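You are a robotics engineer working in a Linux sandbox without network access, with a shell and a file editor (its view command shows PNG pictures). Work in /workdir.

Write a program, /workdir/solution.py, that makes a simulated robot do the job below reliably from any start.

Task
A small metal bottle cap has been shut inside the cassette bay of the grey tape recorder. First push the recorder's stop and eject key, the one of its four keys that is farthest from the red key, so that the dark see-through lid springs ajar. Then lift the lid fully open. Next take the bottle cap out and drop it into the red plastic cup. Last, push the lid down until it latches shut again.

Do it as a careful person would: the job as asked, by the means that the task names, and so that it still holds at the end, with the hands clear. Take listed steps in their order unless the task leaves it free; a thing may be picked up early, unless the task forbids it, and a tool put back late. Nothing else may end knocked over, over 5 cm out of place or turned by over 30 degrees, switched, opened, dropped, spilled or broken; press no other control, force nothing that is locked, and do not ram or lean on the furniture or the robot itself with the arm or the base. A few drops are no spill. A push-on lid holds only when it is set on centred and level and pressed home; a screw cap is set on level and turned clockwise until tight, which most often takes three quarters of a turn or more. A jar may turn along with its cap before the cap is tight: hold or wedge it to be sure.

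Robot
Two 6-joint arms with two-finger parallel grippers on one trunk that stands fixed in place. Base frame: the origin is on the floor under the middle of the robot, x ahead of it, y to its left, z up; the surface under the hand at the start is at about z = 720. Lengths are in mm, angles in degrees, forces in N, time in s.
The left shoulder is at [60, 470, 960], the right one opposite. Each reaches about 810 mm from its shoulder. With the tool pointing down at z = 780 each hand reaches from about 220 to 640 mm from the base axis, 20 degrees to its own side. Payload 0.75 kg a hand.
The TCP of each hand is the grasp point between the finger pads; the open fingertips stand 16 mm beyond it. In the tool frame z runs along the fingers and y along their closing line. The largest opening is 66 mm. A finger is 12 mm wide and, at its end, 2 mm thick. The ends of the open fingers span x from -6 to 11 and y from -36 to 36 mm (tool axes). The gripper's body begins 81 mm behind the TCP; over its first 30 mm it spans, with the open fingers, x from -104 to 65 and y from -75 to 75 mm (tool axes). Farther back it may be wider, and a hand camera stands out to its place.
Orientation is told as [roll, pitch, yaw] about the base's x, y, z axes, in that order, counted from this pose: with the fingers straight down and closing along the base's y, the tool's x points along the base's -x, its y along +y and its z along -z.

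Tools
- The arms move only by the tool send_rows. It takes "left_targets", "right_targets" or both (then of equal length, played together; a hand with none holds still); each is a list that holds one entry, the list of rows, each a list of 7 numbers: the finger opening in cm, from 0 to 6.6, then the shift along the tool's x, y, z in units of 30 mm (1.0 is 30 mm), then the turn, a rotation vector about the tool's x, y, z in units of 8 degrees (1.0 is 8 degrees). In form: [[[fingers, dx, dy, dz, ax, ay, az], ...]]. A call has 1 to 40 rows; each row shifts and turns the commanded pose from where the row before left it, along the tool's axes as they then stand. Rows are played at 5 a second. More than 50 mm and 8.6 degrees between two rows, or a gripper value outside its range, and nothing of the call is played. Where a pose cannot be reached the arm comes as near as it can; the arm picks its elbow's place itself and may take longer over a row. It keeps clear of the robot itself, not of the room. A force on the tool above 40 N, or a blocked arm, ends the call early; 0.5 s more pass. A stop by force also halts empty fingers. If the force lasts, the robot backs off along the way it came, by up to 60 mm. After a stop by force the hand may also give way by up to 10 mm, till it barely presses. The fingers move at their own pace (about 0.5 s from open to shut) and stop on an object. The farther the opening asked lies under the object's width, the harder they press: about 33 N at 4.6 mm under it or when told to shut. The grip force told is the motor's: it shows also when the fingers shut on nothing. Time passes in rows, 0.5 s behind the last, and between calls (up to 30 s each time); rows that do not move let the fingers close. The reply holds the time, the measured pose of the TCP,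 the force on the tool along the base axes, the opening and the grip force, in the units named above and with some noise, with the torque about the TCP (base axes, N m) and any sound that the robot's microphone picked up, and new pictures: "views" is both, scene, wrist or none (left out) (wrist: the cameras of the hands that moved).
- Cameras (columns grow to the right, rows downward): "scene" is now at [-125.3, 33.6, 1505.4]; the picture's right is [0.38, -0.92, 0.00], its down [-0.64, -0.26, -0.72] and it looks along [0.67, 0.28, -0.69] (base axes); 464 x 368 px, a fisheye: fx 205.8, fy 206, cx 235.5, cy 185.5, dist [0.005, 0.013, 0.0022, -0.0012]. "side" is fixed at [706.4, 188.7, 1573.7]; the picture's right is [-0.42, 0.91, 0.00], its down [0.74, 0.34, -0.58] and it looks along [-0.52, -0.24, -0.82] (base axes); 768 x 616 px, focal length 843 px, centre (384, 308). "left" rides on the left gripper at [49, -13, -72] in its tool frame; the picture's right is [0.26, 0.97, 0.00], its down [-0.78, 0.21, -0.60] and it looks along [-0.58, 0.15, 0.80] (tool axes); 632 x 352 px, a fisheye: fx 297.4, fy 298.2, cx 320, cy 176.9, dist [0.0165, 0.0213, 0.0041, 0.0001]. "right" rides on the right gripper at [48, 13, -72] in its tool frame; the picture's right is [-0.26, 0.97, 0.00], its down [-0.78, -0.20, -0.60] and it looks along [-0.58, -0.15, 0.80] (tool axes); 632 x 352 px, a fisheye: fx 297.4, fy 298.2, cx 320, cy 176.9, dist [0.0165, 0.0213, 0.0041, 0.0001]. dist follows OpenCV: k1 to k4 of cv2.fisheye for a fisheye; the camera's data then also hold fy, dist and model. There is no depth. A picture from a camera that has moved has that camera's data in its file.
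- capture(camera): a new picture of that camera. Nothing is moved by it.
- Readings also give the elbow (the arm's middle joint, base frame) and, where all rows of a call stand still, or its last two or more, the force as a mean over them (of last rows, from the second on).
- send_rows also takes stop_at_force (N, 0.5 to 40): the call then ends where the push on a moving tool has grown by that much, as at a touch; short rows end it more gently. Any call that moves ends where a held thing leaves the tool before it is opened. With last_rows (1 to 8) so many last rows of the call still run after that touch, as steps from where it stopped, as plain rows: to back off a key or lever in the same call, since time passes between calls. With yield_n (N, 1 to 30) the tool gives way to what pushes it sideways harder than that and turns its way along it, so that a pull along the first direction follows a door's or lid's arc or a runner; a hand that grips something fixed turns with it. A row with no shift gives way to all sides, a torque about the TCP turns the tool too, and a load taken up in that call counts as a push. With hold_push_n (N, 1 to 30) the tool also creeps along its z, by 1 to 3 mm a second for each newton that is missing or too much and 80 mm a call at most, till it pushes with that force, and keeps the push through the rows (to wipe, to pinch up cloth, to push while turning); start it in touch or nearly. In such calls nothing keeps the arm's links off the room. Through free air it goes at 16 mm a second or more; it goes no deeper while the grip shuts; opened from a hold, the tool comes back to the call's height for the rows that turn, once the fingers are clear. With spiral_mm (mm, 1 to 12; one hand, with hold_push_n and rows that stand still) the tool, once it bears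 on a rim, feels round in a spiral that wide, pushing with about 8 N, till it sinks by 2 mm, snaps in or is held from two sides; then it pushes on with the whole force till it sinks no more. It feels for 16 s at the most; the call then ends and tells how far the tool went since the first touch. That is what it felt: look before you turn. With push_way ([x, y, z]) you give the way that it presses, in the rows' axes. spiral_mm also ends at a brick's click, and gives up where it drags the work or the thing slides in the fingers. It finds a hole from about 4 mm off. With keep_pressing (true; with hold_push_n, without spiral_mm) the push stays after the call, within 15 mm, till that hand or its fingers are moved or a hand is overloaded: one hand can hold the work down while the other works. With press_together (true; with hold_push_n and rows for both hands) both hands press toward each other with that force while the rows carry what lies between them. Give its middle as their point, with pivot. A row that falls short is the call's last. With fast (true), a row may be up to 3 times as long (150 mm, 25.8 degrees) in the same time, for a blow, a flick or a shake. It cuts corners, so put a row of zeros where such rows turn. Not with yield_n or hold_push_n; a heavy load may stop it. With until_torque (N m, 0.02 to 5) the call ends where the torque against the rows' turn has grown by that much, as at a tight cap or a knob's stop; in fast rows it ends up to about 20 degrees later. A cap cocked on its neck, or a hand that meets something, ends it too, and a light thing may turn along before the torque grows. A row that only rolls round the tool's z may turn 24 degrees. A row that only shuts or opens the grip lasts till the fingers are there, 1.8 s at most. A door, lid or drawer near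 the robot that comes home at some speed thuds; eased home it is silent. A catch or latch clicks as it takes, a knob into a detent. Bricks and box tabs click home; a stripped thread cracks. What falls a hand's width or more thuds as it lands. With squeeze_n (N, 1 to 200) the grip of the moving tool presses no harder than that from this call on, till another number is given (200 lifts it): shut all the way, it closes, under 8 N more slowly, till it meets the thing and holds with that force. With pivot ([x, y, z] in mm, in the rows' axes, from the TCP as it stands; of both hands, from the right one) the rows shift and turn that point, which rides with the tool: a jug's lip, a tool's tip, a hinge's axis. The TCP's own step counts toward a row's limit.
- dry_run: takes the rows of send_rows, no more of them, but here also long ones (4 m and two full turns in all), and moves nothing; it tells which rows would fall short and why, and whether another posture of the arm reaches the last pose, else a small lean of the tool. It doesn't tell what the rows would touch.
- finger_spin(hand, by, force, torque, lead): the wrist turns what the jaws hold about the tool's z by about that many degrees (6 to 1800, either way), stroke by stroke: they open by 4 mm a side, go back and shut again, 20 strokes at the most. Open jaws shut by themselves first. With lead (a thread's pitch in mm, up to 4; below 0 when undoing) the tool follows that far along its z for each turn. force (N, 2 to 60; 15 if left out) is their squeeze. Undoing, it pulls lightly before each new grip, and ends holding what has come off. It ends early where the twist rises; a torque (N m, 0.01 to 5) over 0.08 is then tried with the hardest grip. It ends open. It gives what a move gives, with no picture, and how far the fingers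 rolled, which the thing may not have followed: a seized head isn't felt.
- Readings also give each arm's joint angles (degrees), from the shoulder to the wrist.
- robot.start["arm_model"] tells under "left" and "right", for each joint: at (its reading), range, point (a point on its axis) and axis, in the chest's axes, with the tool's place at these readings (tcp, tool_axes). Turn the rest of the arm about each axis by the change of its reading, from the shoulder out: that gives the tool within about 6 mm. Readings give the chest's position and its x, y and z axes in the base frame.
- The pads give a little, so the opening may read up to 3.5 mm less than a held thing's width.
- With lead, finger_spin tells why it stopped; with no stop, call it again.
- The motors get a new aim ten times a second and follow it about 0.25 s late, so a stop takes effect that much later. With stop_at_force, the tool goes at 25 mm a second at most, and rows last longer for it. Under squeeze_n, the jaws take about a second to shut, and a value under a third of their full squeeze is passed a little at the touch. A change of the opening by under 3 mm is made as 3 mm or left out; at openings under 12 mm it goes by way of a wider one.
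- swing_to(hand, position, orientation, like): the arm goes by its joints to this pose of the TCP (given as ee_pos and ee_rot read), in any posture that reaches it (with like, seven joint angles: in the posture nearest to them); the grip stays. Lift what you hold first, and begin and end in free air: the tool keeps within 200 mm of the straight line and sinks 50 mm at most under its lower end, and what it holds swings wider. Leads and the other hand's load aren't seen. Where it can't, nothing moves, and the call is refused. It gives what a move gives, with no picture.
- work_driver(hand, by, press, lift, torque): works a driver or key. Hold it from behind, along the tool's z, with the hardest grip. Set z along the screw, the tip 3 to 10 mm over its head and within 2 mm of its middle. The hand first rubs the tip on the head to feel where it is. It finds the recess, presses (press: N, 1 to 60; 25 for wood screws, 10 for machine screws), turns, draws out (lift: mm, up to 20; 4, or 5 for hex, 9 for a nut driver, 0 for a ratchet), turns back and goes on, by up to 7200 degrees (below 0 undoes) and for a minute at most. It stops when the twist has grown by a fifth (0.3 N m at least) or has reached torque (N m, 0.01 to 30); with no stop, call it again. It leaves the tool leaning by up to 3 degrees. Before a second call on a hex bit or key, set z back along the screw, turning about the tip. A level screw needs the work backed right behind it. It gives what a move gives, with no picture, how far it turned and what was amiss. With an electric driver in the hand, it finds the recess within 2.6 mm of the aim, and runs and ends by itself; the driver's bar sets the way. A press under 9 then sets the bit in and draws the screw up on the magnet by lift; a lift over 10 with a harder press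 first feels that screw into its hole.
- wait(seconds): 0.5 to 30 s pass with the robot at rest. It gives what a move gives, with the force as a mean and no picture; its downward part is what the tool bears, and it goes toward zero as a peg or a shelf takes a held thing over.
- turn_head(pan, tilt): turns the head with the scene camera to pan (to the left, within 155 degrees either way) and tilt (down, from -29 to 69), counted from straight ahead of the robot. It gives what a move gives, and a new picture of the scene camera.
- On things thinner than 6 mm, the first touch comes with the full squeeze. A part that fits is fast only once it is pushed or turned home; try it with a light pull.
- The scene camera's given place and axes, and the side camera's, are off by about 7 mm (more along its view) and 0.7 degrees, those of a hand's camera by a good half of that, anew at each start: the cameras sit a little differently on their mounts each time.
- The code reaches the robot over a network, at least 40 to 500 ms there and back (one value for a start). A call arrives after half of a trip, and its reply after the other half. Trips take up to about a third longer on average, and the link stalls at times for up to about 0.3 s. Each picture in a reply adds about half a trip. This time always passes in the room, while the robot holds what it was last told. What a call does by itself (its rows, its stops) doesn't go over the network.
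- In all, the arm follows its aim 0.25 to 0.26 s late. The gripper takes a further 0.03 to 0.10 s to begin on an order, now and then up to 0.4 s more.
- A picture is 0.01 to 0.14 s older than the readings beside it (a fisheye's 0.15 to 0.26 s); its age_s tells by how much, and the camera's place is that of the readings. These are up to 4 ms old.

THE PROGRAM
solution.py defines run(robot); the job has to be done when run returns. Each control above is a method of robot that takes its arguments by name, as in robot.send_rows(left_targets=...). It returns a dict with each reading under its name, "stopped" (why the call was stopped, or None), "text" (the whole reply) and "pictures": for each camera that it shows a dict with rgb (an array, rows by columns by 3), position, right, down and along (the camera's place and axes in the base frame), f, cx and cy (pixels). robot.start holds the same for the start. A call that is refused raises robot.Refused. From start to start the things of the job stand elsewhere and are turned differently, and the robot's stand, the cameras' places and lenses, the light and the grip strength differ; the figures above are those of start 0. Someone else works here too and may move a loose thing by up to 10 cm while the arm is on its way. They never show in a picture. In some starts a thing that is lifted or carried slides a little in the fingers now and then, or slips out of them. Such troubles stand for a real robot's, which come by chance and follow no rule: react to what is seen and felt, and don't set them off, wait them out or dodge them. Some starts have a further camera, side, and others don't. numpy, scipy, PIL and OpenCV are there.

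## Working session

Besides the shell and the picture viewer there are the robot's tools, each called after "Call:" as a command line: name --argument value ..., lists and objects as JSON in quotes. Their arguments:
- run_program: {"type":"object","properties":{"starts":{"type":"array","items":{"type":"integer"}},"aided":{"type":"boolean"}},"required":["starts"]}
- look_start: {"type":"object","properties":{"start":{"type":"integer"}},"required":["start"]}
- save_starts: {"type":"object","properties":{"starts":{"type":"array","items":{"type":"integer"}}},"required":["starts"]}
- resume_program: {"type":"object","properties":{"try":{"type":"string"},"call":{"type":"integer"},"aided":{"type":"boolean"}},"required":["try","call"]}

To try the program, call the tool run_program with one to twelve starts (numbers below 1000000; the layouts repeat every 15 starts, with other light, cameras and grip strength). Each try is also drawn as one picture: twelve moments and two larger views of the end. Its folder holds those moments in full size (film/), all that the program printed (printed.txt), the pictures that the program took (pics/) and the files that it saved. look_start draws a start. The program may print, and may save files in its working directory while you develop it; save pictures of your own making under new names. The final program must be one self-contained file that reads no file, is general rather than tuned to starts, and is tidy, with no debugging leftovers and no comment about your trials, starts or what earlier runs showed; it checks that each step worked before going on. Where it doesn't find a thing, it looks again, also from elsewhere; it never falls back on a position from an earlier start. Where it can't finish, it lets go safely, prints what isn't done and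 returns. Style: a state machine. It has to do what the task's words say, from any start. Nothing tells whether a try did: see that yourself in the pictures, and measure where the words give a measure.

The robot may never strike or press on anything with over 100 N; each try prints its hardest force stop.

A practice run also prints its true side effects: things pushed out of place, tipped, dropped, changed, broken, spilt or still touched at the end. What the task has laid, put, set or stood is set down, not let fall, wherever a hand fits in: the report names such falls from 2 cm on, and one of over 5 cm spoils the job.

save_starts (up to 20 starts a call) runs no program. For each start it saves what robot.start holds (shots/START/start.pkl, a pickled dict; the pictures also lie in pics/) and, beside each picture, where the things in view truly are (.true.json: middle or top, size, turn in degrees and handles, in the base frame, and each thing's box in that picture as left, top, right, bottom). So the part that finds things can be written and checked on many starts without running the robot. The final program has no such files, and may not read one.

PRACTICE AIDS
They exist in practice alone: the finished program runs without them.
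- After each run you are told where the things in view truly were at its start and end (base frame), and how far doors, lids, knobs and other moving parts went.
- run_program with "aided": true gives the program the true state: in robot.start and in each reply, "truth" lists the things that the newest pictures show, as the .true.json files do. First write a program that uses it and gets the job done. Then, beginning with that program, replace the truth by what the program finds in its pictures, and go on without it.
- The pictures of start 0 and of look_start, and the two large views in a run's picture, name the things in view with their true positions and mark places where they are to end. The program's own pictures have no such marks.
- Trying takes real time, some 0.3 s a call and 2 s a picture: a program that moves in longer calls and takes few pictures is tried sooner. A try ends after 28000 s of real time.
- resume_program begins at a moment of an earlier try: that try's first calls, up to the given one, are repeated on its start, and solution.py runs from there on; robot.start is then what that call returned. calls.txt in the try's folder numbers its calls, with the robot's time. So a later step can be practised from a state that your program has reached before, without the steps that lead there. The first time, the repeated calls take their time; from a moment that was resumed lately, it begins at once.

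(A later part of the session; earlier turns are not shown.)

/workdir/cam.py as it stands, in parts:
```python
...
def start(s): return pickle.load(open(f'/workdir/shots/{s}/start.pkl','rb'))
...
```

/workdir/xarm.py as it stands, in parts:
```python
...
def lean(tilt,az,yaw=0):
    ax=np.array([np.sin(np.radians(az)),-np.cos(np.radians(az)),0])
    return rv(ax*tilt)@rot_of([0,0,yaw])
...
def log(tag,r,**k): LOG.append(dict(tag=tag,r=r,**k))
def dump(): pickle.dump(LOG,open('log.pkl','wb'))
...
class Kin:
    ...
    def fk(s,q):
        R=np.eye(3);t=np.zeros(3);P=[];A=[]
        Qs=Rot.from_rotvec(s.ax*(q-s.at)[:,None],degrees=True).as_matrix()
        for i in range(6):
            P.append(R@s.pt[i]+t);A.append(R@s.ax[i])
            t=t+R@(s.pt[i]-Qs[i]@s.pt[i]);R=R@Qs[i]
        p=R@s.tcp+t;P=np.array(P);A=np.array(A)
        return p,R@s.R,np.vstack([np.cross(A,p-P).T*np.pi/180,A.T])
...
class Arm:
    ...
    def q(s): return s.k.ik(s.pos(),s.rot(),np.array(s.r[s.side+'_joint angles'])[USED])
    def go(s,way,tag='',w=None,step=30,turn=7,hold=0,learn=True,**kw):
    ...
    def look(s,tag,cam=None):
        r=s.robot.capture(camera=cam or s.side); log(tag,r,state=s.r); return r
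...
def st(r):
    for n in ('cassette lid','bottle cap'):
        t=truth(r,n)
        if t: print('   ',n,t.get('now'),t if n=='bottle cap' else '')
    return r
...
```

```bash
cd /workdir; cat cam.py; echo ------; cat fit.py; echo ------; cat clear.py; echo -----; cat mont.py; echo ----; cat t3.py
```

```text
import numpy as np, cv2, pickle, json, glob
from scipy.spatial.transform import Rotation as Rot
class Cam:
    def __init__(s,p):
        s.rgb=np.asarray(p['rgb']); s.pos=np.array(p['position'],float)
        R=np.array([p['right'],p['down'],p['along']],float).T
        u,_,v=np.linalg.svd(R); s.R=u@v
        s.f=np.array([p['f'],p.get('fy',p['f'])]); s.c=np.array([p['cx'],p['cy']])
        s.fish=p.get('model')=='fisheye'; s.k=np.array(p.get('dist',[0,0,0,0]),float)
    def pix(s,q):
        if not s.fish: return q[...,:2]/q[...,2:]*s.f+s.c
        r=np.maximum(np.hypot(q[...,0],q[...,1]),1e-9); th=np.arctan2(r,q[...,2]); t2=th*th
        d=th*(1+t2*(s.k[0]+t2*(s.k[1]+t2*(s.k[2]+t2*s.k[3]))))
        return q[...,:2]*(d/r)[...,None]*s.f+s.c
    def proj(s,P): return s.pix((np.asarray(P,float)-s.pos)@s.R)
    def dirs(s,uv):
        m=(np.asarray(uv,float)-s.c)/s.f
        if not s.fish:
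            v=np.concatenate([m,np.ones_like(m[...,:1])],-1); return v/np.linalg.norm(v,axis=-1,keepdims=True)
        d=np.maximum(np.linalg.norm(m,axis=-1),1e-9); th=d.copy()
        for _ in range(12):
            t2=th*th; th=d/(1+t2*(s.k[0]+t2*(s.k[1]+t2*(s.k[2]+t2*s.k[3]))))
        return np.concatenate([m*(np.sin(th)/d)[...,None],np.cos(th)[...,None]],-1)
    def hit(s,uv,z):
        d=s.dirs(uv)@s.R.T
        return s.pos+d*((z-s.pos[2])/d[...,2])[...,None]
    def rect(s,x0,x1,y0,y1,z,res):
        X,Y=np.meshgrid(np.arange(x0,x1,res),np.arange(y0,y1,res),indexing='ij')
        uv=s.proj(np.stack([X,Y,np.full_like(X,z,dtype=float)],-1)).astype(np.float32)
        return cv2.remap(s.rgb,uv[...,0],uv[...,1],cv2.INTER_CUBIC)
def start(s): return pickle.load(open(f'/workdir/shots/{s}/start.pkl','rb'))
def things(s):
    th={}
    for f in glob.glob(f'/workdir/shots/{s}/pics/*.true.json'):
        for t in json.load(open(f))['things']: th[t['name']]=t
    return th
------
import numpy as np, cv2
from cam import Cam
from xarm import rv,vr,rot_of
def edge_planes(rgb):
    a=np.log(rgb.astype(np.float32)+25)
    l=a.mean(2); ch=np.dstack([l,1.5*(a[...,0]-a[...,2]),1.5*(a[...,1]-(a[...,0]+a[...,2])/2)])
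    ch=cv2.GaussianBlur(ch,(0,0),0.8)
    return np.dstack([cv2.Sobel(ch,cv2.CV_32F,1,0)/8,cv2.Sobel(ch,cv2.CV_32F,0,1)/8])
def samp(G,uv):
    sh=uv.shape[:-1]; m=uv.reshape(sh[0],-1,2).astype(np.float32)
    return cv2.remap(G,m[...,0],m[...,1],cv2.INTER_LINEAR).reshape(sh+(G.shape[2],))
def profile(G,uv,n,s):
    g=samp(G,uv[:,None]+n[:,None]*s[None,:,None])
    a=g[...,:3]*n[:,None,0:1]+g[...,3:]*n[:,None,1:2]
    b=g[...,:3]*n[:,None,1:2]-g[...,3:]*n[:,None,0:1]
    return np.maximum(np.linalg.norm(a,axis=-1)-1.0*np.linalg.norm(b,axis=-1),0)
PAR=dict(L=125,W=75,split=-18,kx0=78,kx1=106,kw=12,kh=9,lid0=0,lid1=85,lidw=70,lidn0=-1,lidn1=2,tab0=81,tab1=87,tabw=20,tabn=16,dx0=-60.5,dx1=-44,dy0=8,dy1=63,bx0=-22,bx1=60,bw=67)
def lidT(th):
    return rv([0,-th,0]),np.array([-20.,0,2])
def boxes(P,th):
    I=(np.eye(3),np.zeros(3)); B=[]
    B.append(('case',I,[-P['L'],-P['W'],P['split']],[P['L'],P['W'],0]))
    for y in(-51,-17,17,51): B.append(('key',I,[P['kx0'],y-P['kw'],0],[P['kx1'],y+P['kw'],P['kh']]))
    B.append(('lid',lidT(th),[P['lid0'],-P['lidw'],P['lidn0']],[P['lid1'],P['lidw'],P['lidn1']]))
    B.append(('tab',lidT(th),[P['tab0'],-P['tabw'],P['lidn1']],[P['tab1'],P['tabw'],P['tabn']]))
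    B.append(('flat',I,[P['dx0'],P['dy0'],0],[P['dx1'],P['dy1'],0]))
    B.append(('flat',I,[P['bx0'],-P['bw'],0],[P['bx1'],P['bw'],0]))
    return B
def points(P,th):
    X=[];D=[];own=[]
    for bi,(name,(R,t),lo,hi) in enumerate(boxes(P,th)):
        lo0,hi0=boxes(PAR0,th)[bi][2:]
        for ax in range(3):
            ln=hi0[ax]-lo0[ax]
            if ln<12: continue
            n=int(max(2,(ln-4)/(3 if name in('key','tab') else 5)))
            for a in(0,1):
                for b in(0,1):
                    u,v=[k for k in range(3) if k!=ax]
                    if name=='flat' and v==2 and b==0: continue
                    p=np.zeros((n,3)); p[:,ax]=np.linspace(lo[ax]+2.5,hi[ax]-2.5,n); p[:,u]=(lo,hi)[a][u]; p[:,v]=(lo,hi)[b][v]
                    X.append(p@R.T+t); D.append(np.tile(R[:,ax],(n,1))); own+=[bi]*n
    return np.vstack(X),np.vstack(D),np.array(own)
PAR0=dict(PAR)
def visible(X,eye,B):
    ok=np.ones(len(X),bool)
    for name,(R,t),lo,hi in B:
        if name=='flat': continue
        lo=np.array(lo)+.3;hi=np.array(hi)-.3
        o=(X-t)@R; d=(eye-t)@R-o; d[np.abs(d)<1e-9]=1e-9
        t0=(lo-o)/d;t1=(hi-o)/d
        a=np.minimum(t0,t1).max(1);b=np.maximum(t0,t1).min(1)
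        ok&=~((a<b)&(b>0)&(a<1))
    return ok
def finger_mask(C,p,R,w,grow=22):
    m=np.zeros(C.rgb.shape[:2],np.uint8)
    for s in(-1,1):
        V=np.array([[x*h,s*(w/2+t),z] for z,h,tt in((16,6,2),(-15,18,11),(-45,33,21),(-60,30,21),(-74,20,21)) for x in(-1,1) for t in(0,tt)])
        cv2.fillConvexPoly(m,cv2.convexHull(C.proj(p+V@R.T).astype(np.int32)),1)
    return cv2.dilate(m,cv2.getStructuringElement(cv2.MORPH_ELLIPSE,(2*grow+1,)*2))>0
class View:
    def __init__(s,pic,c,th,state=None,side='right'):
        s.C=Cam(pic); s.G=edge_planes(s.C.rgb); s.c=np.array(c,float); s.th=th; s.x=np.zeros(7); s.state=state
        s.mask=np.zeros(s.C.rgb.shape[:2],bool); s.piv=s.C.pos
        if state is not None:
            s.piv=np.array(state[side+'_ee_pos']); s.Rt=rot_of(state[side+'_ee_rot'])
            s.mask=finger_mask(s.C,s.piv,s.Rt,state[side+'_gripper_width'],12)
    def pose(s,x):
        Q=rv(x[3:6]); return s.piv+x[:3]+Q@(s.C.pos-s.piv)-s.c,Q@s.C.R
    def uv(s,X,x):
        e,R=s.pose(x); return s.C.pix((X-e)@R)
    def setup(s,P):
        X,D,own=points(P,s.th+s.x[6]); uv=s.uv(X,s.x); h,w=s.mask.shape
        ok=visible(X,s.pose(s.x)[0],boxes(P,s.th+s.x[6]))&(uv[:,0]>3)&(uv[:,0]<w-4)&(uv[:,1]>3)&(uv[:,1]<h-4)
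        ok[ok]=~s.mask[uv[ok,1].astype(int),uv[ok,0].astype(int)]
        t=s.uv(X+D,s.x)-uv; t/=np.linalg.norm(t,axis=1)[:,None]
        s.ok=ok; s.n=np.c_[-t[:,1],t[:,0]][ok]; return X[ok],uv[ok]
    def match(s,P,sig):
        X,uv=s.setup(P); S=np.arange(-2.5*sig,2.5*sig+.01,.25)
        e=profile(s.G,uv,s.n,S); pk=np.zeros_like(e,bool); pk[:,1:-1]=(e[:,1:-1]>=e[:,:-2])&(e[:,1:-1]>e[:,2:])
        sc=pk*e/(e+.04)*np.exp(-.5*(S/sig)**2); k=sc.argmax(1)
        s.w=sc.max(1); s.target=uv+s.n*S[k][:,None]
    def res(s,P,x):
        X=points(P,s.th+x[6])[0][s.ok]; return ((s.uv(X,x)-s.target)*s.n).sum(1)
    def coarse(s,P,r=30):
        X,uv=s.setup(P); g=np.arange(-r,r+1,1.5); sh=np.stack(np.meshgrid(g,g),-1).reshape(-1,2)
        G=samp(s.G,uv[:,None]+sh[None]); n=s.n
        a=np.linalg.norm(G[...,:3]*n[:,None,0:1]+G[...,3:]*n[:,None,1:2],axis=-1); b=np.linalg.norm(G[...,:3]*n[:,None,1:2]-G[...,3:]*n[:,None,0:1],axis=-1)
        e=np.maximum(a-2*b,0); sc=(e/(e+.03)).mean(0).reshape(len(g),-1); sc=cv2.GaussianBlur(sc,(0,0),1.2)
        d=sh[sc.argmax()]
        J=np.stack([(s.uv(X,s.x+np.eye(7)[k]*.1)-uv).ravel()/.1 for k in range(6)],1)
        s.x[:6]+=np.linalg.solve(J.T@J/len(X)+np.diag(1/np.array([5,5,5,3,3,3.])**2)*2,J.T@np.tile(d,len(X))/len(X))
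    def refine(s,P,sigs=(6,5,4,3,3,2,2,1.5,1.5,1,1),thsig=1e-3):
        pr=1/np.array([8,8,8,4,4,4,thsig])**2
        for sig in sigs:
            s.match(P,sig); r=s.res(P,s.x); J=np.stack([(s.res(P,s.x+np.eye(7)[k]*.01)-r)/.01 for k in range(7)],1)
            W=s.w/sig**2*.3
            s.x-=np.linalg.solve(J.T@(J*W[:,None])+np.diag(pr),J.T@(W*r)+pr*s.x)
        return s.w.mean()
    def draw(s,P,k=2):
        im=cv2.resize(s.C.rgb,None,fx=k,fy=k,interpolation=cv2.INTER_CUBIC); X,uv=s.setup(P)
        for u in uv: cv2.circle(im,tuple(np.round((u+.5)*k-.5).astype(int)),1,(255,255,0),-1)
        return im
------
import numpy as np
from xarm import *
from cam import start
def hand(w):
    P={}
    f=[]
    for z in np.r_[np.arange(16,-74,-2.)]:
        h=np.interp(-z,[-16,15,45,60,62,74],[6,18,33,32,21,21]); t=np.interp(-z,[-16,15,45,74],[2,12,21,21])
        for s in(-1,1):
            for x in np.linspace(-h,h,9):
                for tt in(0,t): f.append([x,s*(w/2+tt),z])
    P['finger']=np.array(f)
    r=[]
    for y in np.linspace(-76,76,39):
        for z,h in((-73,20),(-85,np.interp(abs(y),[0,30,76],[29,29,21])),(-99,np.interp(abs(y),[0,30,76],[38,38,22]))):
            for x in np.linspace(-h,h,11): r.append([x,y,z])
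    P['rail']=np.array(r)
    P['cam']=np.array([[x,y,z] for x in(45,57,68) for y in(2,13,26) for z in(-70,-82,-93)])
    P['d405']=np.array([[x,y,z] for x in np.linspace(-108,-58,8) for y in np.linspace(-26,26,5) for z in(-88,-100,-125)])
    return P
def bd(X,lo,hi):
    d=np.maximum(np.array(lo)-X,X-np.array(hi)); return (np.linalg.norm(np.maximum(d,0),axis=1)+np.minimum(d.max(1),0)).min()
def clear(yaw,pitch,w,cap=(18,0),th=100):
    R=lean(pitch,yaw,yaw); tip=np.array([cap[0],cap[1],-18+6*np.sin(np.radians(abs(pitch)))])
    u=np.array([np.cos(np.radians(yaw)),np.sin(np.radians(yaw)),0]); tip=tip+u*3*np.sign(pitch)
    p=tip-16*R[:,2]; H={k:p+v@R.T for k,v in hand(w).items()}; o={}
    for k,X in H.items():
        Xl=(X-[-20,0,2])@rv([0,-th,0]); o['lid_'+k]=min(bd(Xl,[0,-70,-2],[86,70,2]),bd(Xl,[81,-20,0],[88,20,15]))
    X=H['finger']; o['walls']=min(bd(X,[58,-75,-20],[125,75,0]),bd(X,[52,-75,-20],[125,75,-8]),bd(X,[-125,-75,-20],[-22,75,0]),bd(X,[-125,-75,-20],[-17,75,-6]),bd(X,[78,-63,0],[106,63,9]))
    sp=[]
    for ww in(w,31):
        X=p+hand(ww)['finger']@R.T; X=X[X[:,2]<-6]; sp.append(min(np.hypot(X[:,0]-15,X[:,1]-s*21).min() for s in(-1,1))-2.5)
    o['spindle']=sp[0];o['spindle_shut']=sp[1]
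    return p,R,o
if __name__=='__main__':
  K=Kin(start(3),'right')
  for yaw in(50,60,70,90,110,120,130,135,140,145):
    for pitch in(-15,0,15,25,35):
        p,R,o=clear(yaw,pitch,43)
        try: q=K.ik(p+[490,-130,772],R,[37,40,65,0,70,37-yaw]).round()
        except: q=None
        print(yaw,pitch,{k:round(float(v)) for k,v in o.items()},q)
-----
import sys,numpy as np
from PIL import Image, ImageDraw
def mont(files,out,cols=3,scale=1.0,labels=None):
    ims=[Image.open(f).convert('RGB') if isinstance(f,str) else Image.fromarray(f) for f in files]
    ims=[i.resize((int(i.width*scale),int(i.height*scale)),Image.LANCZOS) for i in ims]
    w=max(i.width for i in ims);h=max(i.height for i in ims)
    rows=(len(ims)+cols-1)//cols
    M=Image.new('RGB',(w*cols,h*rows))
    d=ImageDraw.Draw(M)
    for k,i in enumerate(ims):
        M.paste(i,((k%cols)*w,(k//cols)*h))
        lab=labels[k] if labels else (files[k][-40:] if isinstance(files[k],str) else str(k))
        d.text(((k%cols)*w+2,(k//cols)*h+2),lab,fill=(255,255,0))
    M.save(out)
if __name__=='__main__':
    mont(sys.argv[4:],sys.argv[1],int(sys.argv[2]),float(sys.argv[3]))
----
import pickle
from fit import *
from mont import mont
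P,V=pickle.load(open('views2.pkl','rb'))
for i,v in enumerate(V): print(i,v.th,v.piv.round(),round(v.w.mean(),2))
op=[v for v in V if v.th>90 and v.state is not None]
ims=[]
for v in op[:4]:
    C=v.C; e,R=v.pose(v.x); 
    import copy; C2=copy.copy(C); C2.pos=e; C2.R=R
    for z in (-18,):
        im=C2.rect(-40,130,-85,85,z,0.25); im=(255*(im/255.)**.55).astype(np.uint8)
        for x in range(-40,130,10):
            for y in range(-80,85,10): cv2.circle(im,(int((y+85)*4),int((x+40)*4)),3 if x==0 and y==0 else 1,(255,0,0),-1)
        ims.append(im)
mont(ims,'v/a.png',2)
ims=[V[5].draw(P,3)[:660,250:1250],V[7].draw(P,3)[:660,100:1100],V[12].draw(P,3)[:660,450:1450],op[1].draw(P,3)[:660,400:1400]]
mont(ims,'v/b.png',2,.95)
```

```bash
cd /workdir; ls runs runs/005_start3 runs/005_start3/pics; cat runs/005_start3/calls.txt; cat runs/005_start3/printed.txt | cut -c1-260 | head -80
```

```text
runs:
002_start0
003_start1
004_start3
005_start3
006_start1

runs/005_start3:
calls.txt
film
film.png
log.pkl
pics
printed.txt
solution.py

runs/005_start3/pics:
000_left.json
000_left.png
000_right.json
000_right.png
000_scene.json
000_scene.png
000_side.json
000_side.png
003_right.json
003_right.png
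009_right.json
009_right.png
012_right.json
012_right.png
014_right.json
014_right.png
021_right.json
021_right.png
024_right.json
024_right.png
026_right.json
026_right.png
029_right.json
029_right.png
030_side.json
030_side.png
032_right.json
032_right.png
034_right.json
034_right.png
037_right.json
037_right.png
039_right.json
039_right.png
041_right.json
041_right.png
044_right.json
044_right.png
045_side.json
045_side.png
047_right.json
047_right.png
049_right.json
049_right.png
052_right.json
052_right.png
054_right.json
054_right.png
056_right.json
056_right.png
059_right.json
059_right.png
060_side.json
060_side.png
1 1.4 s send_rows
2 3.3 s send_rows
3 3.4 s capture
4 5.7 s send_rows
5 6.8 s send_rows
6 7.8 s send_rows
7 8.9 s send_rows
8 9.0 s capture
9 10.9 s send_rows
10 11.1 s capture
11 12.8 s send_rows
12 13.0 s capture
13 14.5 s send_rows
14 16.9 s send_rows
15 17.9 s send_rows
16 19.0 s send_rows
17 20.0 s send_rows
18 20.2 s capture
19 22.1 s send_rows
20 22.2 s capture
21 23.9 s send_rows
22 24.1 s capture
23 27.4 s send_rows
24 27.5 s capture
25 27.7 s capture
26 29.5 s send_rows
27 29.6 s capture
28 31.3 s send_rows
29 31.5 s capture
30 33.2 s send_rows
31 33.3 s capture
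32 35.0 s send_rows
33 35.2 s capture
34 36.9 s send_rows
35 37.0 s capture
36 38.8 s send_rows
37 38.9 s capture
38 39.1 s capture
39 41.4 s send_rows
40 41.6 s capture
41 43.3 s send_rows
42 43.4 s capture
43 48.8 s send_rows
44 48.9 s capture
45 50.5 s send_rows
46 50.6 s capture
47 52.9 s send_rows
48 53.0 s capture
49 55.4 s send_rows
50 55.5 s capture
51 55.7 s capture
left away  t 1.4 to [ 330.  200. 1100.] err [-1.6  0.8  0. ] [-0.2 -0.1  0.1] off [-0.2  -1.   -0.04 -0.07  0.45 -0.36] [-1 -1  1  0  1 -1] F [10.8, -11.2, 4.9] w 66.1 0.0  
survey     t 3.3 to [ 410. -150.  972.] err [0.5 0.5 3.7] [ 0.4 -0.2  0. ] off [-0.09  0.45 -0.09 -0.16 -0.75 -0.12] [-1  1 -1  0 -1 -1] F [-13.6, -11.2, -2.2] w 66.1 0.0  
overkey    t 5.7 to [578.1 -83.6 820.8] err [-1.3 -0.1 -0.9] [ 0.1  0.1 -0.2] off [-0.15  0.73 -0.82  0.06 -0.29 -0.29] [-1  1 -1  1 -1 -1] F [-20.9, -14.0, 2.8] w 0.0 26.2  
overkey+   t 6.8 to [578.1 -83.6 820.8] err [ 1.2  1.5 -0.6] [ 0.3 -0.1  0. ] off [-0.14  0.35 -0.27 -0.16  0.18 -0.18] [ 0  1 -1  0  1 -1] F [-23.7, -16.2, 1.7] w 0.0 25.9  
overkey+   t 7.8 to [578.1 -83.6 820.8] err [-2.9 -2.  -5.6] [-0.4  1.1 -0.1] off [-0.07 -1.84  0.41 -0.37 -0.4   0.19] [ 0 -1  1 -1  1  1] F [23.1, 16.4, -3.3] w 0.0 25.7  
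overkey+   t 8.9 to [578.1 -83.6 820.8] err [-0.4 -0.5 -2.9] [-0.   0.4 -0.2] off [ 0.2  -2.17 -0.11 -0.52 -0.47  0.07] [ 1 -1 -1 -1 -1  0] F [-0.9, -1.2, -5.9] w 0.0 26.1  
down       t 10.9 to [578.1 -83.6 798.8] err [-0.3  1.2 -0. ] [-0.1 -0.   0.1] off [ 0.06  0.15  0.81  0.26 -0.73 -0.36] [ 0  1  1  1 -1 -1] F [-0.3, -1.2, 5.2] w 0.0 25.7  
press      t 12.8 to [578.1 -83.6 787.8] err [0.4 1.9 6.3] [ 0.8 -0.2  0.1] off [-0.1   0.78  0.61 -0.44 -0.62 -0.02] [-1  1  1  1 -1 -1] F [-1.4, -0.2, 10.7] w 0.0 25.9  click
    cassette lid 12.2 
up         t 14.5 to [578.1 -83.6 865.8] err [ 0.4  0.1 -3.4] [ 0.2 -0.1  0. ] off [-0.04 -2.28 -0.61 -0.76  0.36  0.43] [ 0 -1 -1 -1  1  1] F [0.5, 1.6, -7.2] w 0.0 25.7  click
overtab    t 16.9 to [ 538.  -130.   846.7] err [-1.  -2.3 -1.5] [-0.6  0.1  0.2] off [ 0.21 -2.18  0.33 -0.38  0.31  0.58] [ 1 -1  1 -1  1  1] F [21.6, 15.4, -4.8] w 60.0 0.1  
overtab+   t 17.9 to [ 538.  -130.   846.7] err [-0.8  1.4  3.5] [ 0.4  0.2 -0.4] off [ 0.16  0.36 -0.26 -0.16 -0.2   0.34] [ 0  1 -1  1  0  1] F [-10.5, -8.2, 2.0] w 60.0 0.0  
overtab+   t 19.0 to [ 538.  -130.   846.7] err [0.7 2.7 1.7] [ 0.5 -0.2  0.3] off [ 0.11  0.34  0.68 -0.71 -0.54 -0.03] [ 0  1  1 -1 -1 -1] F [1.8, 2.6, 6.0] w 60.0 0.1  
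overtab+   t 20.0 to [ 538.  -130.   846.7] err [-1.1 -2.4 -2. ] [-0.7  0.1 -0.1] off [ 0.06  0.35  0.29 -0.18  0.15  0.08] [ 0  0  1 -1  1  1] F [2.7, 2.1, 3.0] w 60.0 0.0  
    cassette lid 12.2 
overtab    t 22.1 to [ 544.4 -130.   822.5] err [0.5 0.9 0.6] [0.1 0.  0. ] off [-0.16  0.21  0.11 -0.27 -0.71  0.05] [-1  1 -1  1 -1 -1] F [-17.3, -13.4, 3.8] w 60.0 0.1  
    cassette lid 12.2 
attab      t 23.9 to [ 547.  -130.   812.8] err [0.4 0.9 1. ] [0.1 0.  0. ] off [-0.18  0.14  0.44 -0.28 -0.9   0.12] [-1  1 -1 -1 -1  0] F [-18.6, -12.9, 3.1] w 60.0 0.0  
    cassette lid 12.2 
grip       t 27.4 to [ 547.4 -129.1  813.8] err [ 2.2 -2.9 -2.8] [-0.   0.  -0.5] off [ 0.16 -0.15  0.44 -0.22 -0.64 -0.11] [0 0 0 0 0 0] F [0.2, -1.2, 3.1] w 39.9 8.9  
    cassette lid 10.3 
arc25      t 29.5 to [ 537.6 -130.   829.7] err [ 3.4 -2.1 -2.1] [-0.  -0.1 -0.1] off [ 0.58 -2.59  0.59 -0.2  -0.63  0.25] [ 1 -1  1 -1 -1  1] F [21.5, 14.4, -6.5] w 39.9 9.4  
    cassette lid 22.7 
arc40      t 31.3 to [ 522.2 -130.   846.2] err [ 1.  -2.5  1.2] [ 0.3  0.2 -0.5] off [ 0.92 -2.35  0.48 -0.62 -0.69  0.36] [ 1 -1  1 -1 -1  1] F [15.6, 9.7, -5.6] w 39.9 9.3  
    cassette lid 40.5 
arc55      t 33.2 to [ 503.  -130.   858.2] err [ 1.9 -2.5  1.3] [-0.  -0.  -0.3] off [ 1.24 -2.21  0.49 -0.67 -0.79  0.47] [ 1 -1  1 -1 -1  1] F [16.7, 10.4, -5.4] w 39.9 9.7  
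    cassette lid 54.9 
arc70      t 35.0 to [ 481.2 -130.   865. ] err [ 2.3 -2.9  2.4] [ 0.1 -0.3 -0.4] off [ 1.56 -1.94  0.39 -0.36 -0.9   0.19] [ 1 -1  1 -1 -1  1] F [13.1, 6.6, -5.1] w 39.9 9.7  
    cassette lid 69.8 
arc85      t 36.9 to [ 458.2 -130.   866. ] err [ 1.5 -2.5  3.3] [-0.  -0.1 -0.5] off [ 1.78 -1.54  0.39 -0.67 -0.23  0.47] [ 1 -1  1 -1  1  1] F [12.5, 4.7, -4.5] w 39.9 9.7  
    cassette lid 85.3 
arc98      t 38.8 to [ 438.6 -130.   862.2] err [-0.7 -0.1  3.7] [-0.1 -0.4 -0.1] off [ 1.59  0.57  0.28 -0.7  -0.7   0.59] [ 1  1  1 -1  1  1] F [4.0, -7.8, 7.4] w 39.9 9.7  
    cassette lid 99.6 
    bottle cap None {'name': 'bottle cap', 'centre': [508.0, -129.0, 758.0], 'size': [31.0, 31.0, 6.0], 'yaw': 90.0, 'tilt': 1, 'foot_top_z': [755.0, 762.0]}
release    t 41.4 to [ 437.9 -130.1  865.9] err [ 1.1 -1.5 -0.7] [ 0.2  0.1 -0.2] off [ 1.85  0.58  0.15 -0.55 -0.47  0.32] [0 0 0 0 0 0] F [0.4, 0.7, -0.4] w 60.0 0.0  
    cassette lid 98.7 
    bottle cap None {'name': 'bottle cap', 'centre': [508.0, -130.0, 757.0], 'size': [31.0, 31.0, 6.0], 'yaw': 90.0, 'tilt': 0, 'foot_top_z': [754.0, 760.0]}
away       t 43.3 to [ 429.  -131.6  925.2] err [-10.9   8.8  -4.6] [-0.3  0.5  2.1] off [ 0.11 -1.61 -0.21 -0.11 -0.01  0.05] [ 1 -1 -1  1  1 -1] F [3.2, 2.7, -9.4] w 60.0 0.1  
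    cassette lid 98.7 
    bottle cap None {'name': 'bottle cap', 'centre': [508.0, -130.0, 757.0], 'size': [31.0, 31.0, 6.0], 'yaw': 90.0, 'tilt': 0, 'foot_top_z': [754.0, 760.0]}
look       t 48.8 to [ 510. -150.  922.] err [ 2.2  1.  -3.2] [ 0.2 -0.2 -0.4] off [-0.12  0.15  0.4  -0.18 -0.27 -0.22] [-1  1  1  1 -1 -1] F [-13.7, -8.7, 0.1] w 60.0 0.2  
    cassette lid 98.7 
    bottle cap None {'name': 'bottle cap', 'centre': [508.0, -130.0, 757.0], 'size': [31.0, 31.0, 6.0], 'yaw': 90.0, 'tilt': 0, 'foot_top_z': [754.0, 760.0]}
look       t 50.5 to [ 520. -150.  882.] err [-0.4 -0.7  0.2] [-0.1  0.3 -0.1] off [-0.05  0.07  0.6  -0.25 -0.69 -0.25] [-1  1  1  0 -1 -1] F [-10.4, -7.0, 2.6] w 60.0 0.1  
    cassette lid 98.7 
    bottle cap None {'name': 'bottle cap', 'centre': [508.0, -130.0, 757.0], 'size': [31.0, 31.0, 6.0], 'yaw': 90.0, 'tilt': 0, 'foot_top_z': [754.0, 760.0]}
look       t 52.9 to [ 520. -150.  902.] err [ 2.3 -1.3  2.5] [-0.1 -0.3  0.1] off [ 0.25 -0.    0.4  -0.42 -0.33 -0.02] [ 1  1 -1 -1  1 -1] F [-23.5, -16.3, -4.2] w 60.0 0.0  
    cassette lid 98.7 
    bottle cap None {'name': 'bottle cap', 'centre': [508.0, -130.0, 757.0], 'size': [31.0, 31.0, 6.0], 'yaw': 90.0, 'tilt': 0, 'foot_top_z': [754.0, 760.0]}
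look       t 55.4 to [ 520. -280.  972.] err [ 0.9  0.1 -4.7] [0.  0.2 0. ] off [ 0.01 -2.05  0.42 -0.25  0.1   0.66] [-1 -1  1  1  1  1] F [21.7, 10.4, 1.1] w 60.0 0.0  
    cassette lid 98.7 
    bottle cap None {'name': 'bottle cap', 'centre': [508.0, -130.0, 757.0], 'size': [31.0, 31.0, 6.0], 'yaw': 90.0, 'tilt': 0, 'foot_top_z': [754.0, 760.0]}
    cassette lid 98.7 
    bottle cap None {'name': 'bottle cap', 'centre': [508.0, -130.0, 757.0], 'size': [31.0, 31.0, 6.0], 'yaw': 90.0, 'tilt': 0, 'foot_top_z': [754.0, 760.0]}
```

View /workdir/runs/005_start3/film.png

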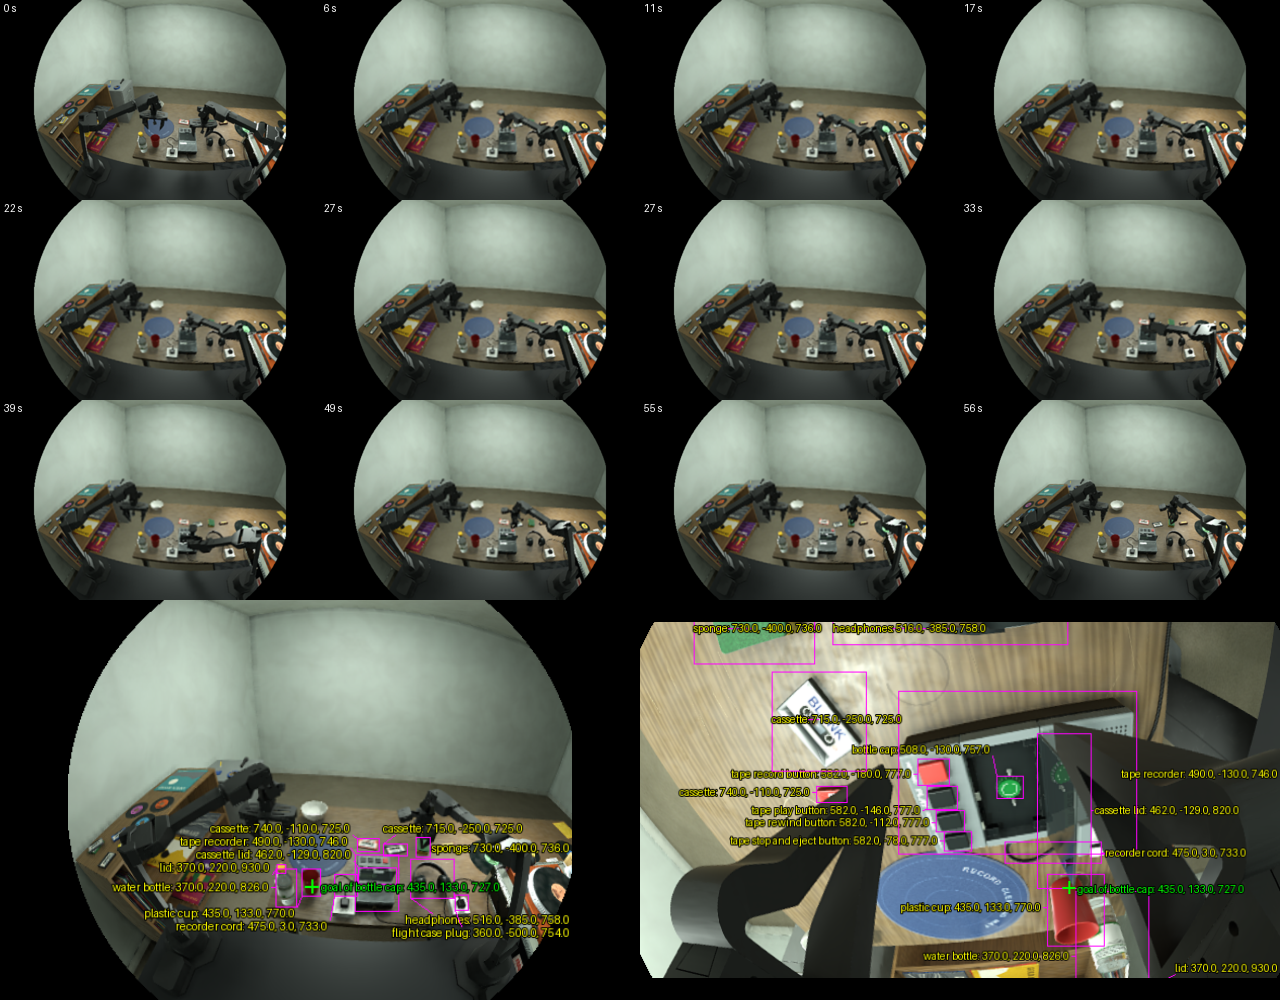

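```bash
cd /workdir; p=runs/005_start3/pics; python3 mont.py v/a.png 2 1.3 $p/003_right.png $p/009_right.png $p/021_right.png $p/026_right.png $p/052_right.png $p/054_right.png $p/056_right.png $p/047_right.png
```

```text
(no output)
```

View /workdir/v/a.png

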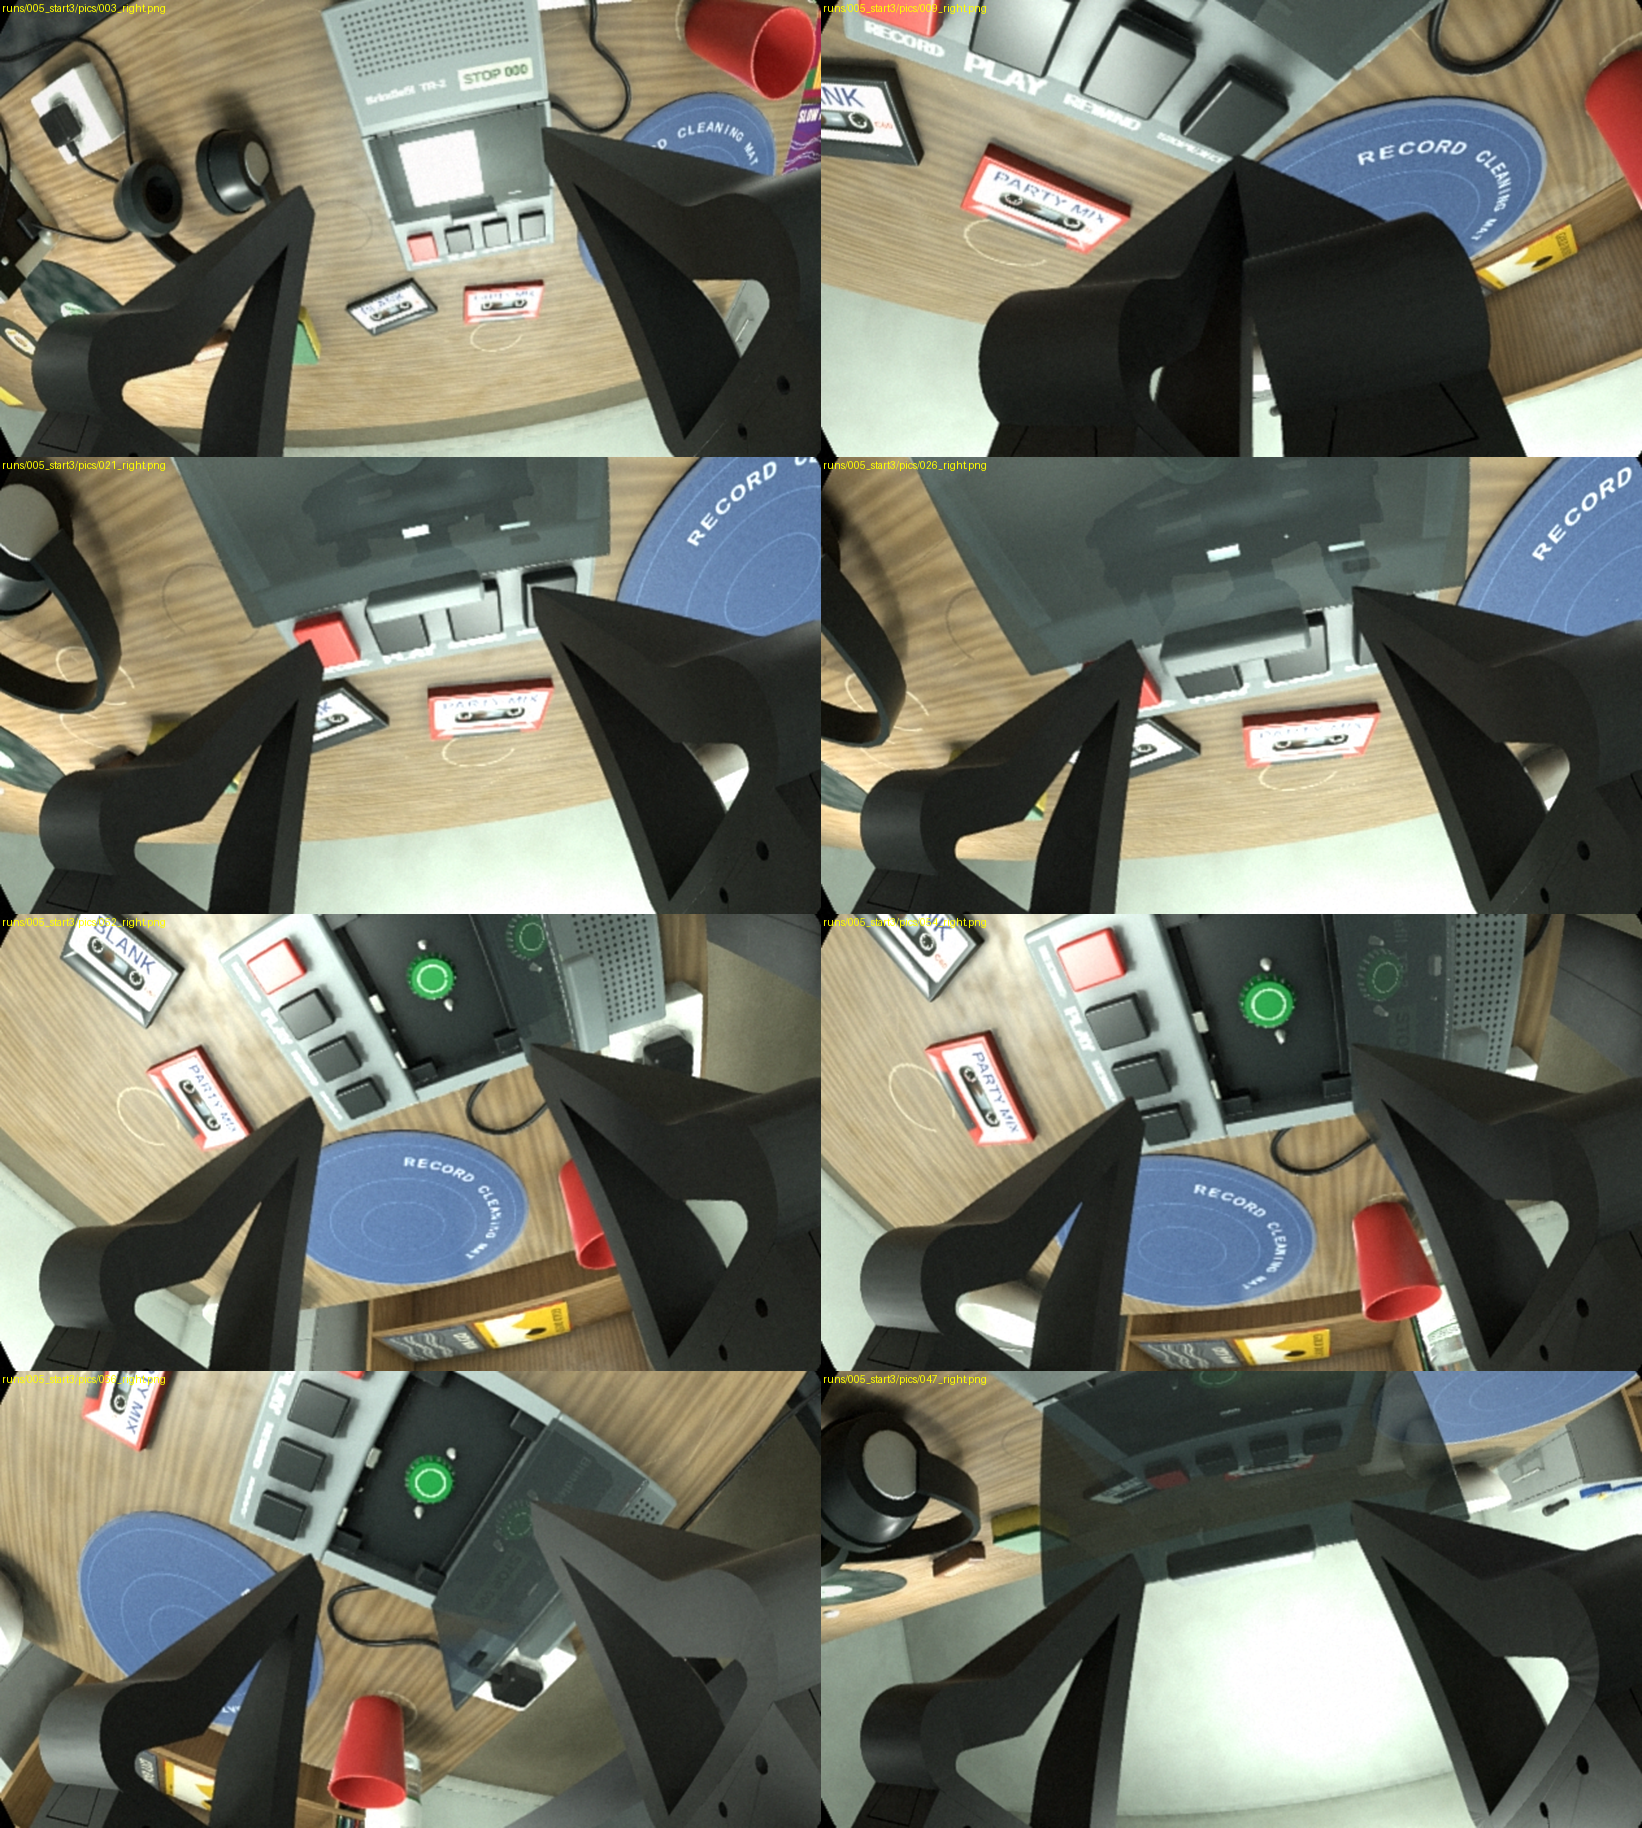

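```bash
cd /workdir; cat > e5.py <<'EOF'
def run(robot):
  try: run1(robot)
  finally: dump()
def run1(robot):
    print(robot.start.keys())
    log('start',robot.start)
    c=np.array([490,-130,772.])
    A=Arm(robot,'right')
    A.p,A.R=A.k.fk(A.q()+np.array([0.25,0,0.4,-0.42,-0.33,-0.02]))[:2]; A.w=60
    R=lean(24,137,137)
    cap=np.array([508,-130,754.])
    u=np.array([np.cos(np.radians(137)),np.sin(np.radians(137)),0])
    tip=cap+u*3+[0,0,2.5]
    g=tip-16*R[:,2]
    A.go([(g-R[:,2]*110,R)],'above',w=44,hold=2); st(A.look('a'))
    A.go([(g-R[:,2]*60,R)],'above',step=8,hold=2); st(A.look('a'))
    A.go([(g-R[:,2]*30,R)],'above',step=4,hold=2); st(A.look('a')); A.look('a','side')
    A.go([(g-R[:,2]*12,R)],'above',step=3,hold=2); st(A.look('a'))
    A.go([(g+[0,0,-3],R)],'down',step=3,hold=2,learn=False); st(A.look('a')); A.look('a','side')
    A.go([],'grip',w=0,hold=6,squeeze_n=15,learn=False); st(A.look('a'))
    A.go([(g-R[:,2]*40,R)],'lift',step=6,hold=1); st(A.look('a'))
    A.go([(g-R[:,2]*130,R)],'lift',step=15,hold=1); st(A.look('a'));A.look('a','side')
EOF
cat xarm.py e5.py > solution.py
```

```text
(no output)
```

Call:
resume_program --try "005_start3" --call 47 --aided true

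```text
start 3: the program crashed; ended at 71 s after 16 calls; force stops 0; side effects: none; picture: runs/007_start3/film.png
truly, at the start (base frame, mm): tape stop and eject button middle [582.0, -79.0, 777.0], slid to -0.0 (shut 0.0, open 4.0); cassette lid middle [516.0, -130.0, 775.0], turned to -0.0 degrees (shut 0.0, open 100.0); plastic cup middle [435.0, 133.0, 770.0], turned -88.0 degrees; lid middle [370.0, 220.0, 930.0], turned 90.0 degrees; water bottle middle [370.0, 220.0, 826.0], turned 90.0 degrees; recorder plug middle [360.0, -10.0, 754.0], turned 90.0 degrees; tape recorder middle [490.0, -130.0, 746.0], turned 90.0 degrees; recorder cord middle [476.0, 2.0, 733.0]; tape play button middle [582.0, -147.0, 777.0], slid to -0.0 (shut 0.0, open 4.0); tape record button middle [582.0, -181.0, 777.0], slid to -0.0 (shut 0.0, open 4.0); tape rewind button middle [582.0, -113.0, 777.0], slid to -0.0 (shut 0.0, open 4.0); headphones middle [516.0, -385.0, 758.0], turned -90.0 degrees; flight case plug middle [360.0, -500.0, 754.0], turned 90.0 degrees; record cleaning mat middle [650.0, 135.0, 721.0], turned 90.0 degrees
truly, at the end (base frame, mm): tape stop and eject button middle [582.0, -78.0, 777.0], slid to -0.0 (shut 0.0, open 4.0); cassette lid middle [462.0, -129.0, 820.0], turned to 98.8 degrees (shut 0.0, open 100.0); bottle cap middle [514.0, -124.0, 757.0], turned 99.0 degrees; plastic cup middle [435.0, 133.0, 770.0], turned -88.0 degrees; tape rewind button middle [582.0, -112.0, 777.0], slid to -0.0 (shut 0.0, open 4.0); tape play button middle [582.0, -146.0, 777.0], slid to -0.0 (shut 0.0, open 4.0); tape recorder middle [490.0, -129.0, 746.0], turned 90.0 degrees; tape record button middle [582.0, -180.0, 777.0], slid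 to -0.0 (shut 0.0, open 4.0); recorder cord middle [476.0, 3.0, 733.0]; lid middle [370.0, 220.0, 930.0], turned 90.0 degrees; recorder plug middle [360.0, -10.0, 754.0], turned 90.0 degrees; cassette middle [740.0, -110.0, 725.0], turned 81.0 degrees; cassette middle [715.0, -250.0, 725.0], turned 107.0 degrees; headphones middle [516.0, -385.0, 758.0], turned -90.0 degrees; record cleaning mat middle [650.0, 135.0, 721.0], turned 90.0 degrees; water bottle middle [370.0, 220.0, 826.0], turned 90.0 degrees
truly, parts that move: tape stop and eject button slides from 0 (shut) to 4 (open) mm: -0 at the start, -0 to 4 on the way, -0 at the end; cassette lid turns from 0 (shut) to 100 (open) degrees: -0 at the start, -0 to 99.6 on the way, 98.8 at the end; tape play button slides from 0 (shut) to 4 (open) mm: -0 at the start, -0 to -0 on the way, -0 at the end; tape record button slides from 0 (shut) to 4 (open) mm: -0 at the start, -0 to -0 on the way, -0 at the end; tape rewind button slides from 0 (shut) to 4 (open) mm: -0 at the start, -0 to -0 on the way, -0 at the end
. ] [-0.5  0.4 -0.2] off [ 0.13 -2.88  1.45 -0.18 -0.75 -0.51] [ 1 -1  1 -1 -1 -1] F [31.5, 16.9, -6.8] w 45.2 0.1  
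    cassette lid 98.7 
    bottle cap None {'name': 'bottle cap', 'centre': [508.0, -130.0, 757.0], 'size': [31.0, 31.0, 6.0], 'yaw': 90.0, 'tilt': 0, 'foot_top_z': [754.0, 760.0]}
above      t 62.9 to [ 514.1 -135.7  782.1] err [-2.1 -6.1 -9.1] [-0.6  1.7  0. ] off [ 0.63  0.93  2.22 -0.06 -2.07 -0.43] [ 1  1  1  1 -1 -1] F [-2.7, -6.6, 18.0] w 43.7 0.0  
    cassette lid 98.7 
    bottle cap None {'name': 'bottle cap', 'centre': [508.0, -129.0, 757.0], 'size': [31.0, 31.0, 6.0], 'yaw': 90.0, 'tilt': 0, 'foot_top_z': [754.0, 760.0]}
down       t 65.0 to [ 510.6 -132.4  768.1] err [0.  4.7 5.8] [ 0.4 -1.1  0.2] off [ 0.17 -1.88  1.47  0.   -1.15 -0.4 ] [ 1 -1  1  1 -1 -1] F [12.3, 6.4, -2.9] w 45.2 0.1  
    cassette lid 98.7 
    bottle cap None {'name': 'bottle cap', 'centre': [508.0, -129.0, 757.0], 'size': [31.0, 31.0, 6.0], 'yaw': 90.0, 'tilt': 0, 'foot_top_z': [754.0, 760.0]}
grip       t 68.5 to [ 510.6 -127.7  773.9] err [1.  0.8 1.6] [ 0.3 -0.5 -0. ] off [ 0.15 -1.47  1.01 -0.03 -0.54 -0.21] [0 0 0 0 0 0] F [-2.0, -2.9, 0.1] w 27.0 12.8  
    cassette lid 98.8 
    bottle cap None {'name': 'bottle cap', 'centre': [512.0, -125.0, 757.0], 'size': [31.0, 31.0, 6.0], 'yaw': 93.0, 'tilt': 0, 'foot_top_z': [754.0, 760.0]}
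lift       t 70.9 to [ 522.5 -143.5  807.7] err [ 1.7 20.5 -0.4] [ 2.1 -3.3  0.9] off [-1.74 -2.78 -3.91 -0.63  6.05  1.05] [-1 -1 -1 -1  1  1] F [5.2, 2.4, -0.1] w 0.0 5.8 stopped in row 3 (right hand): the held thing left the tool; the commanded pose is now the measured one 
    cassette lid 98.8 
    bottle cap None {'name': 'bottle cap', 'centre': [514.0, -124.0, 757.0], 'size': [31.0, 31.0, 6.0], 'yaw': 99.0, 'tilt': 0, 'foot_top_z': [754.0, 760.0]}
Traceback (most recent call last):
  File "solution.py", line 91, in run
    try: run1(robot)
         ~~~~^^^^^^^
  File "solution.py", line 111, in run1
    A.go([(g-R[:,2]*130,R)],'lift',step=15,hold=1); st(A.look('a'));A.look('a','side')
    ~~~~^^^^^^^^^^^^^^^^^^^^^^^^^^^^^^^^^^^^^^^^^^
  File "solution.py", line 53, in go
    q=s.k.ik(p,R,q); dq=q-ref; m=np.abs(dq)>0.06
  File "solution.py", line 36, in ik
    raise RuntimeError('ik')
RuntimeError: ik
```

```bash
cd /workdir; cut -c1-220 runs/007_start3/printed.txt | grep -v "^   "; ls runs/007_start3/pics | grep png; python3 mont.py v/a.png 3 1 runs/007_start3/pics/*right.png
```

```text
dict_keys(['stopped', 'text', 't', 'left_ee_pos', 'left_ee_rot', 'left_contact_force', 'left_mean force', 'left_moment', 'left_gripper_width', 'left_finger_force', 'left_joint angles', 'left_elbow', 'right_ee_pos', 'righ
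above      t 54.8 to [ 543.3 -162.9  871.6] err [1.2 1.1 4. ] [ 0.7 -0.8 -0. ] off [-0.11  2.32 -3.86  0.04  2.21  0.7 ] [-1  1 -1  1  1 -1] F [-9.6, -4.0, 2.0] w 45.2 0.1  
above      t 57.4 to [ 528.4 -149.   825.9] err [ 0.7  0.9 -6.3] [-0.1  0.6 -0.8] off [ 0.21 -2.76  1.77 -0.44 -0.77 -0.14] [ 1 -1  1 -1 -1 -1] F [29.6, 14.0, -4.3] w 45.2 0.0  
above      t 60.1 to [ 519.5 -140.7  798.5] err [-1.6 -1.  -3. ] [-0.5  0.4 -0.2] off [ 0.13 -2.88  1.45 -0.18 -0.75 -0.51] [ 1 -1  1 -1 -1 -1] F [31.5, 16.9, -6.8] w 45.2 0.1  
above      t 62.9 to [ 514.1 -135.7  782.1] err [-2.1 -6.1 -9.1] [-0.6  1.7  0. ] off [ 0.63  0.93  2.22 -0.06 -2.07 -0.43] [ 1  1  1  1 -1 -1] F [-2.7, -6.6, 18.0] w 43.7 0.0  
down       t 65.0 to [ 510.6 -132.4  768.1] err [0.  4.7 5.8] [ 0.4 -1.1  0.2] off [ 0.17 -1.88  1.47  0.   -1.15 -0.4 ] [ 1 -1  1  1 -1 -1] F [12.3, 6.4, -2.9] w 45.2 0.1  
grip       t 68.5 to [ 510.6 -127.7  773.9] err [1.  0.8 1.6] [ 0.3 -0.5 -0. ] off [ 0.15 -1.47  1.01 -0.03 -0.54 -0.21] [0 0 0 0 0 0] F [-2.0, -2.9, 0.1] w 27.0 12.8  
lift       t 70.9 to [ 522.5 -143.5  807.7] err [ 1.7 20.5 -0.4] [ 2.1 -3.3  0.9] off [-1.74 -2.78 -3.91 -0.63  6.05  1.05] [-1 -1 -1 -1  1  1] F [5.2, 2.4, -0.1] w 0.0 5.8 stopped in row 3 (right hand): the held thing l
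Traceback (most recent call last):
  File "solution.py", line 91, in run
  File "solution.py", line 111, in run1
  File "solution.py", line 53, in go
  File "solution.py", line 36, in ik
RuntimeError: ik
059_right.png
061_right.png
064_right.png
065_side.png
067_right.png
069_right.png
071_side.png
073_right.png
076_right.png
```

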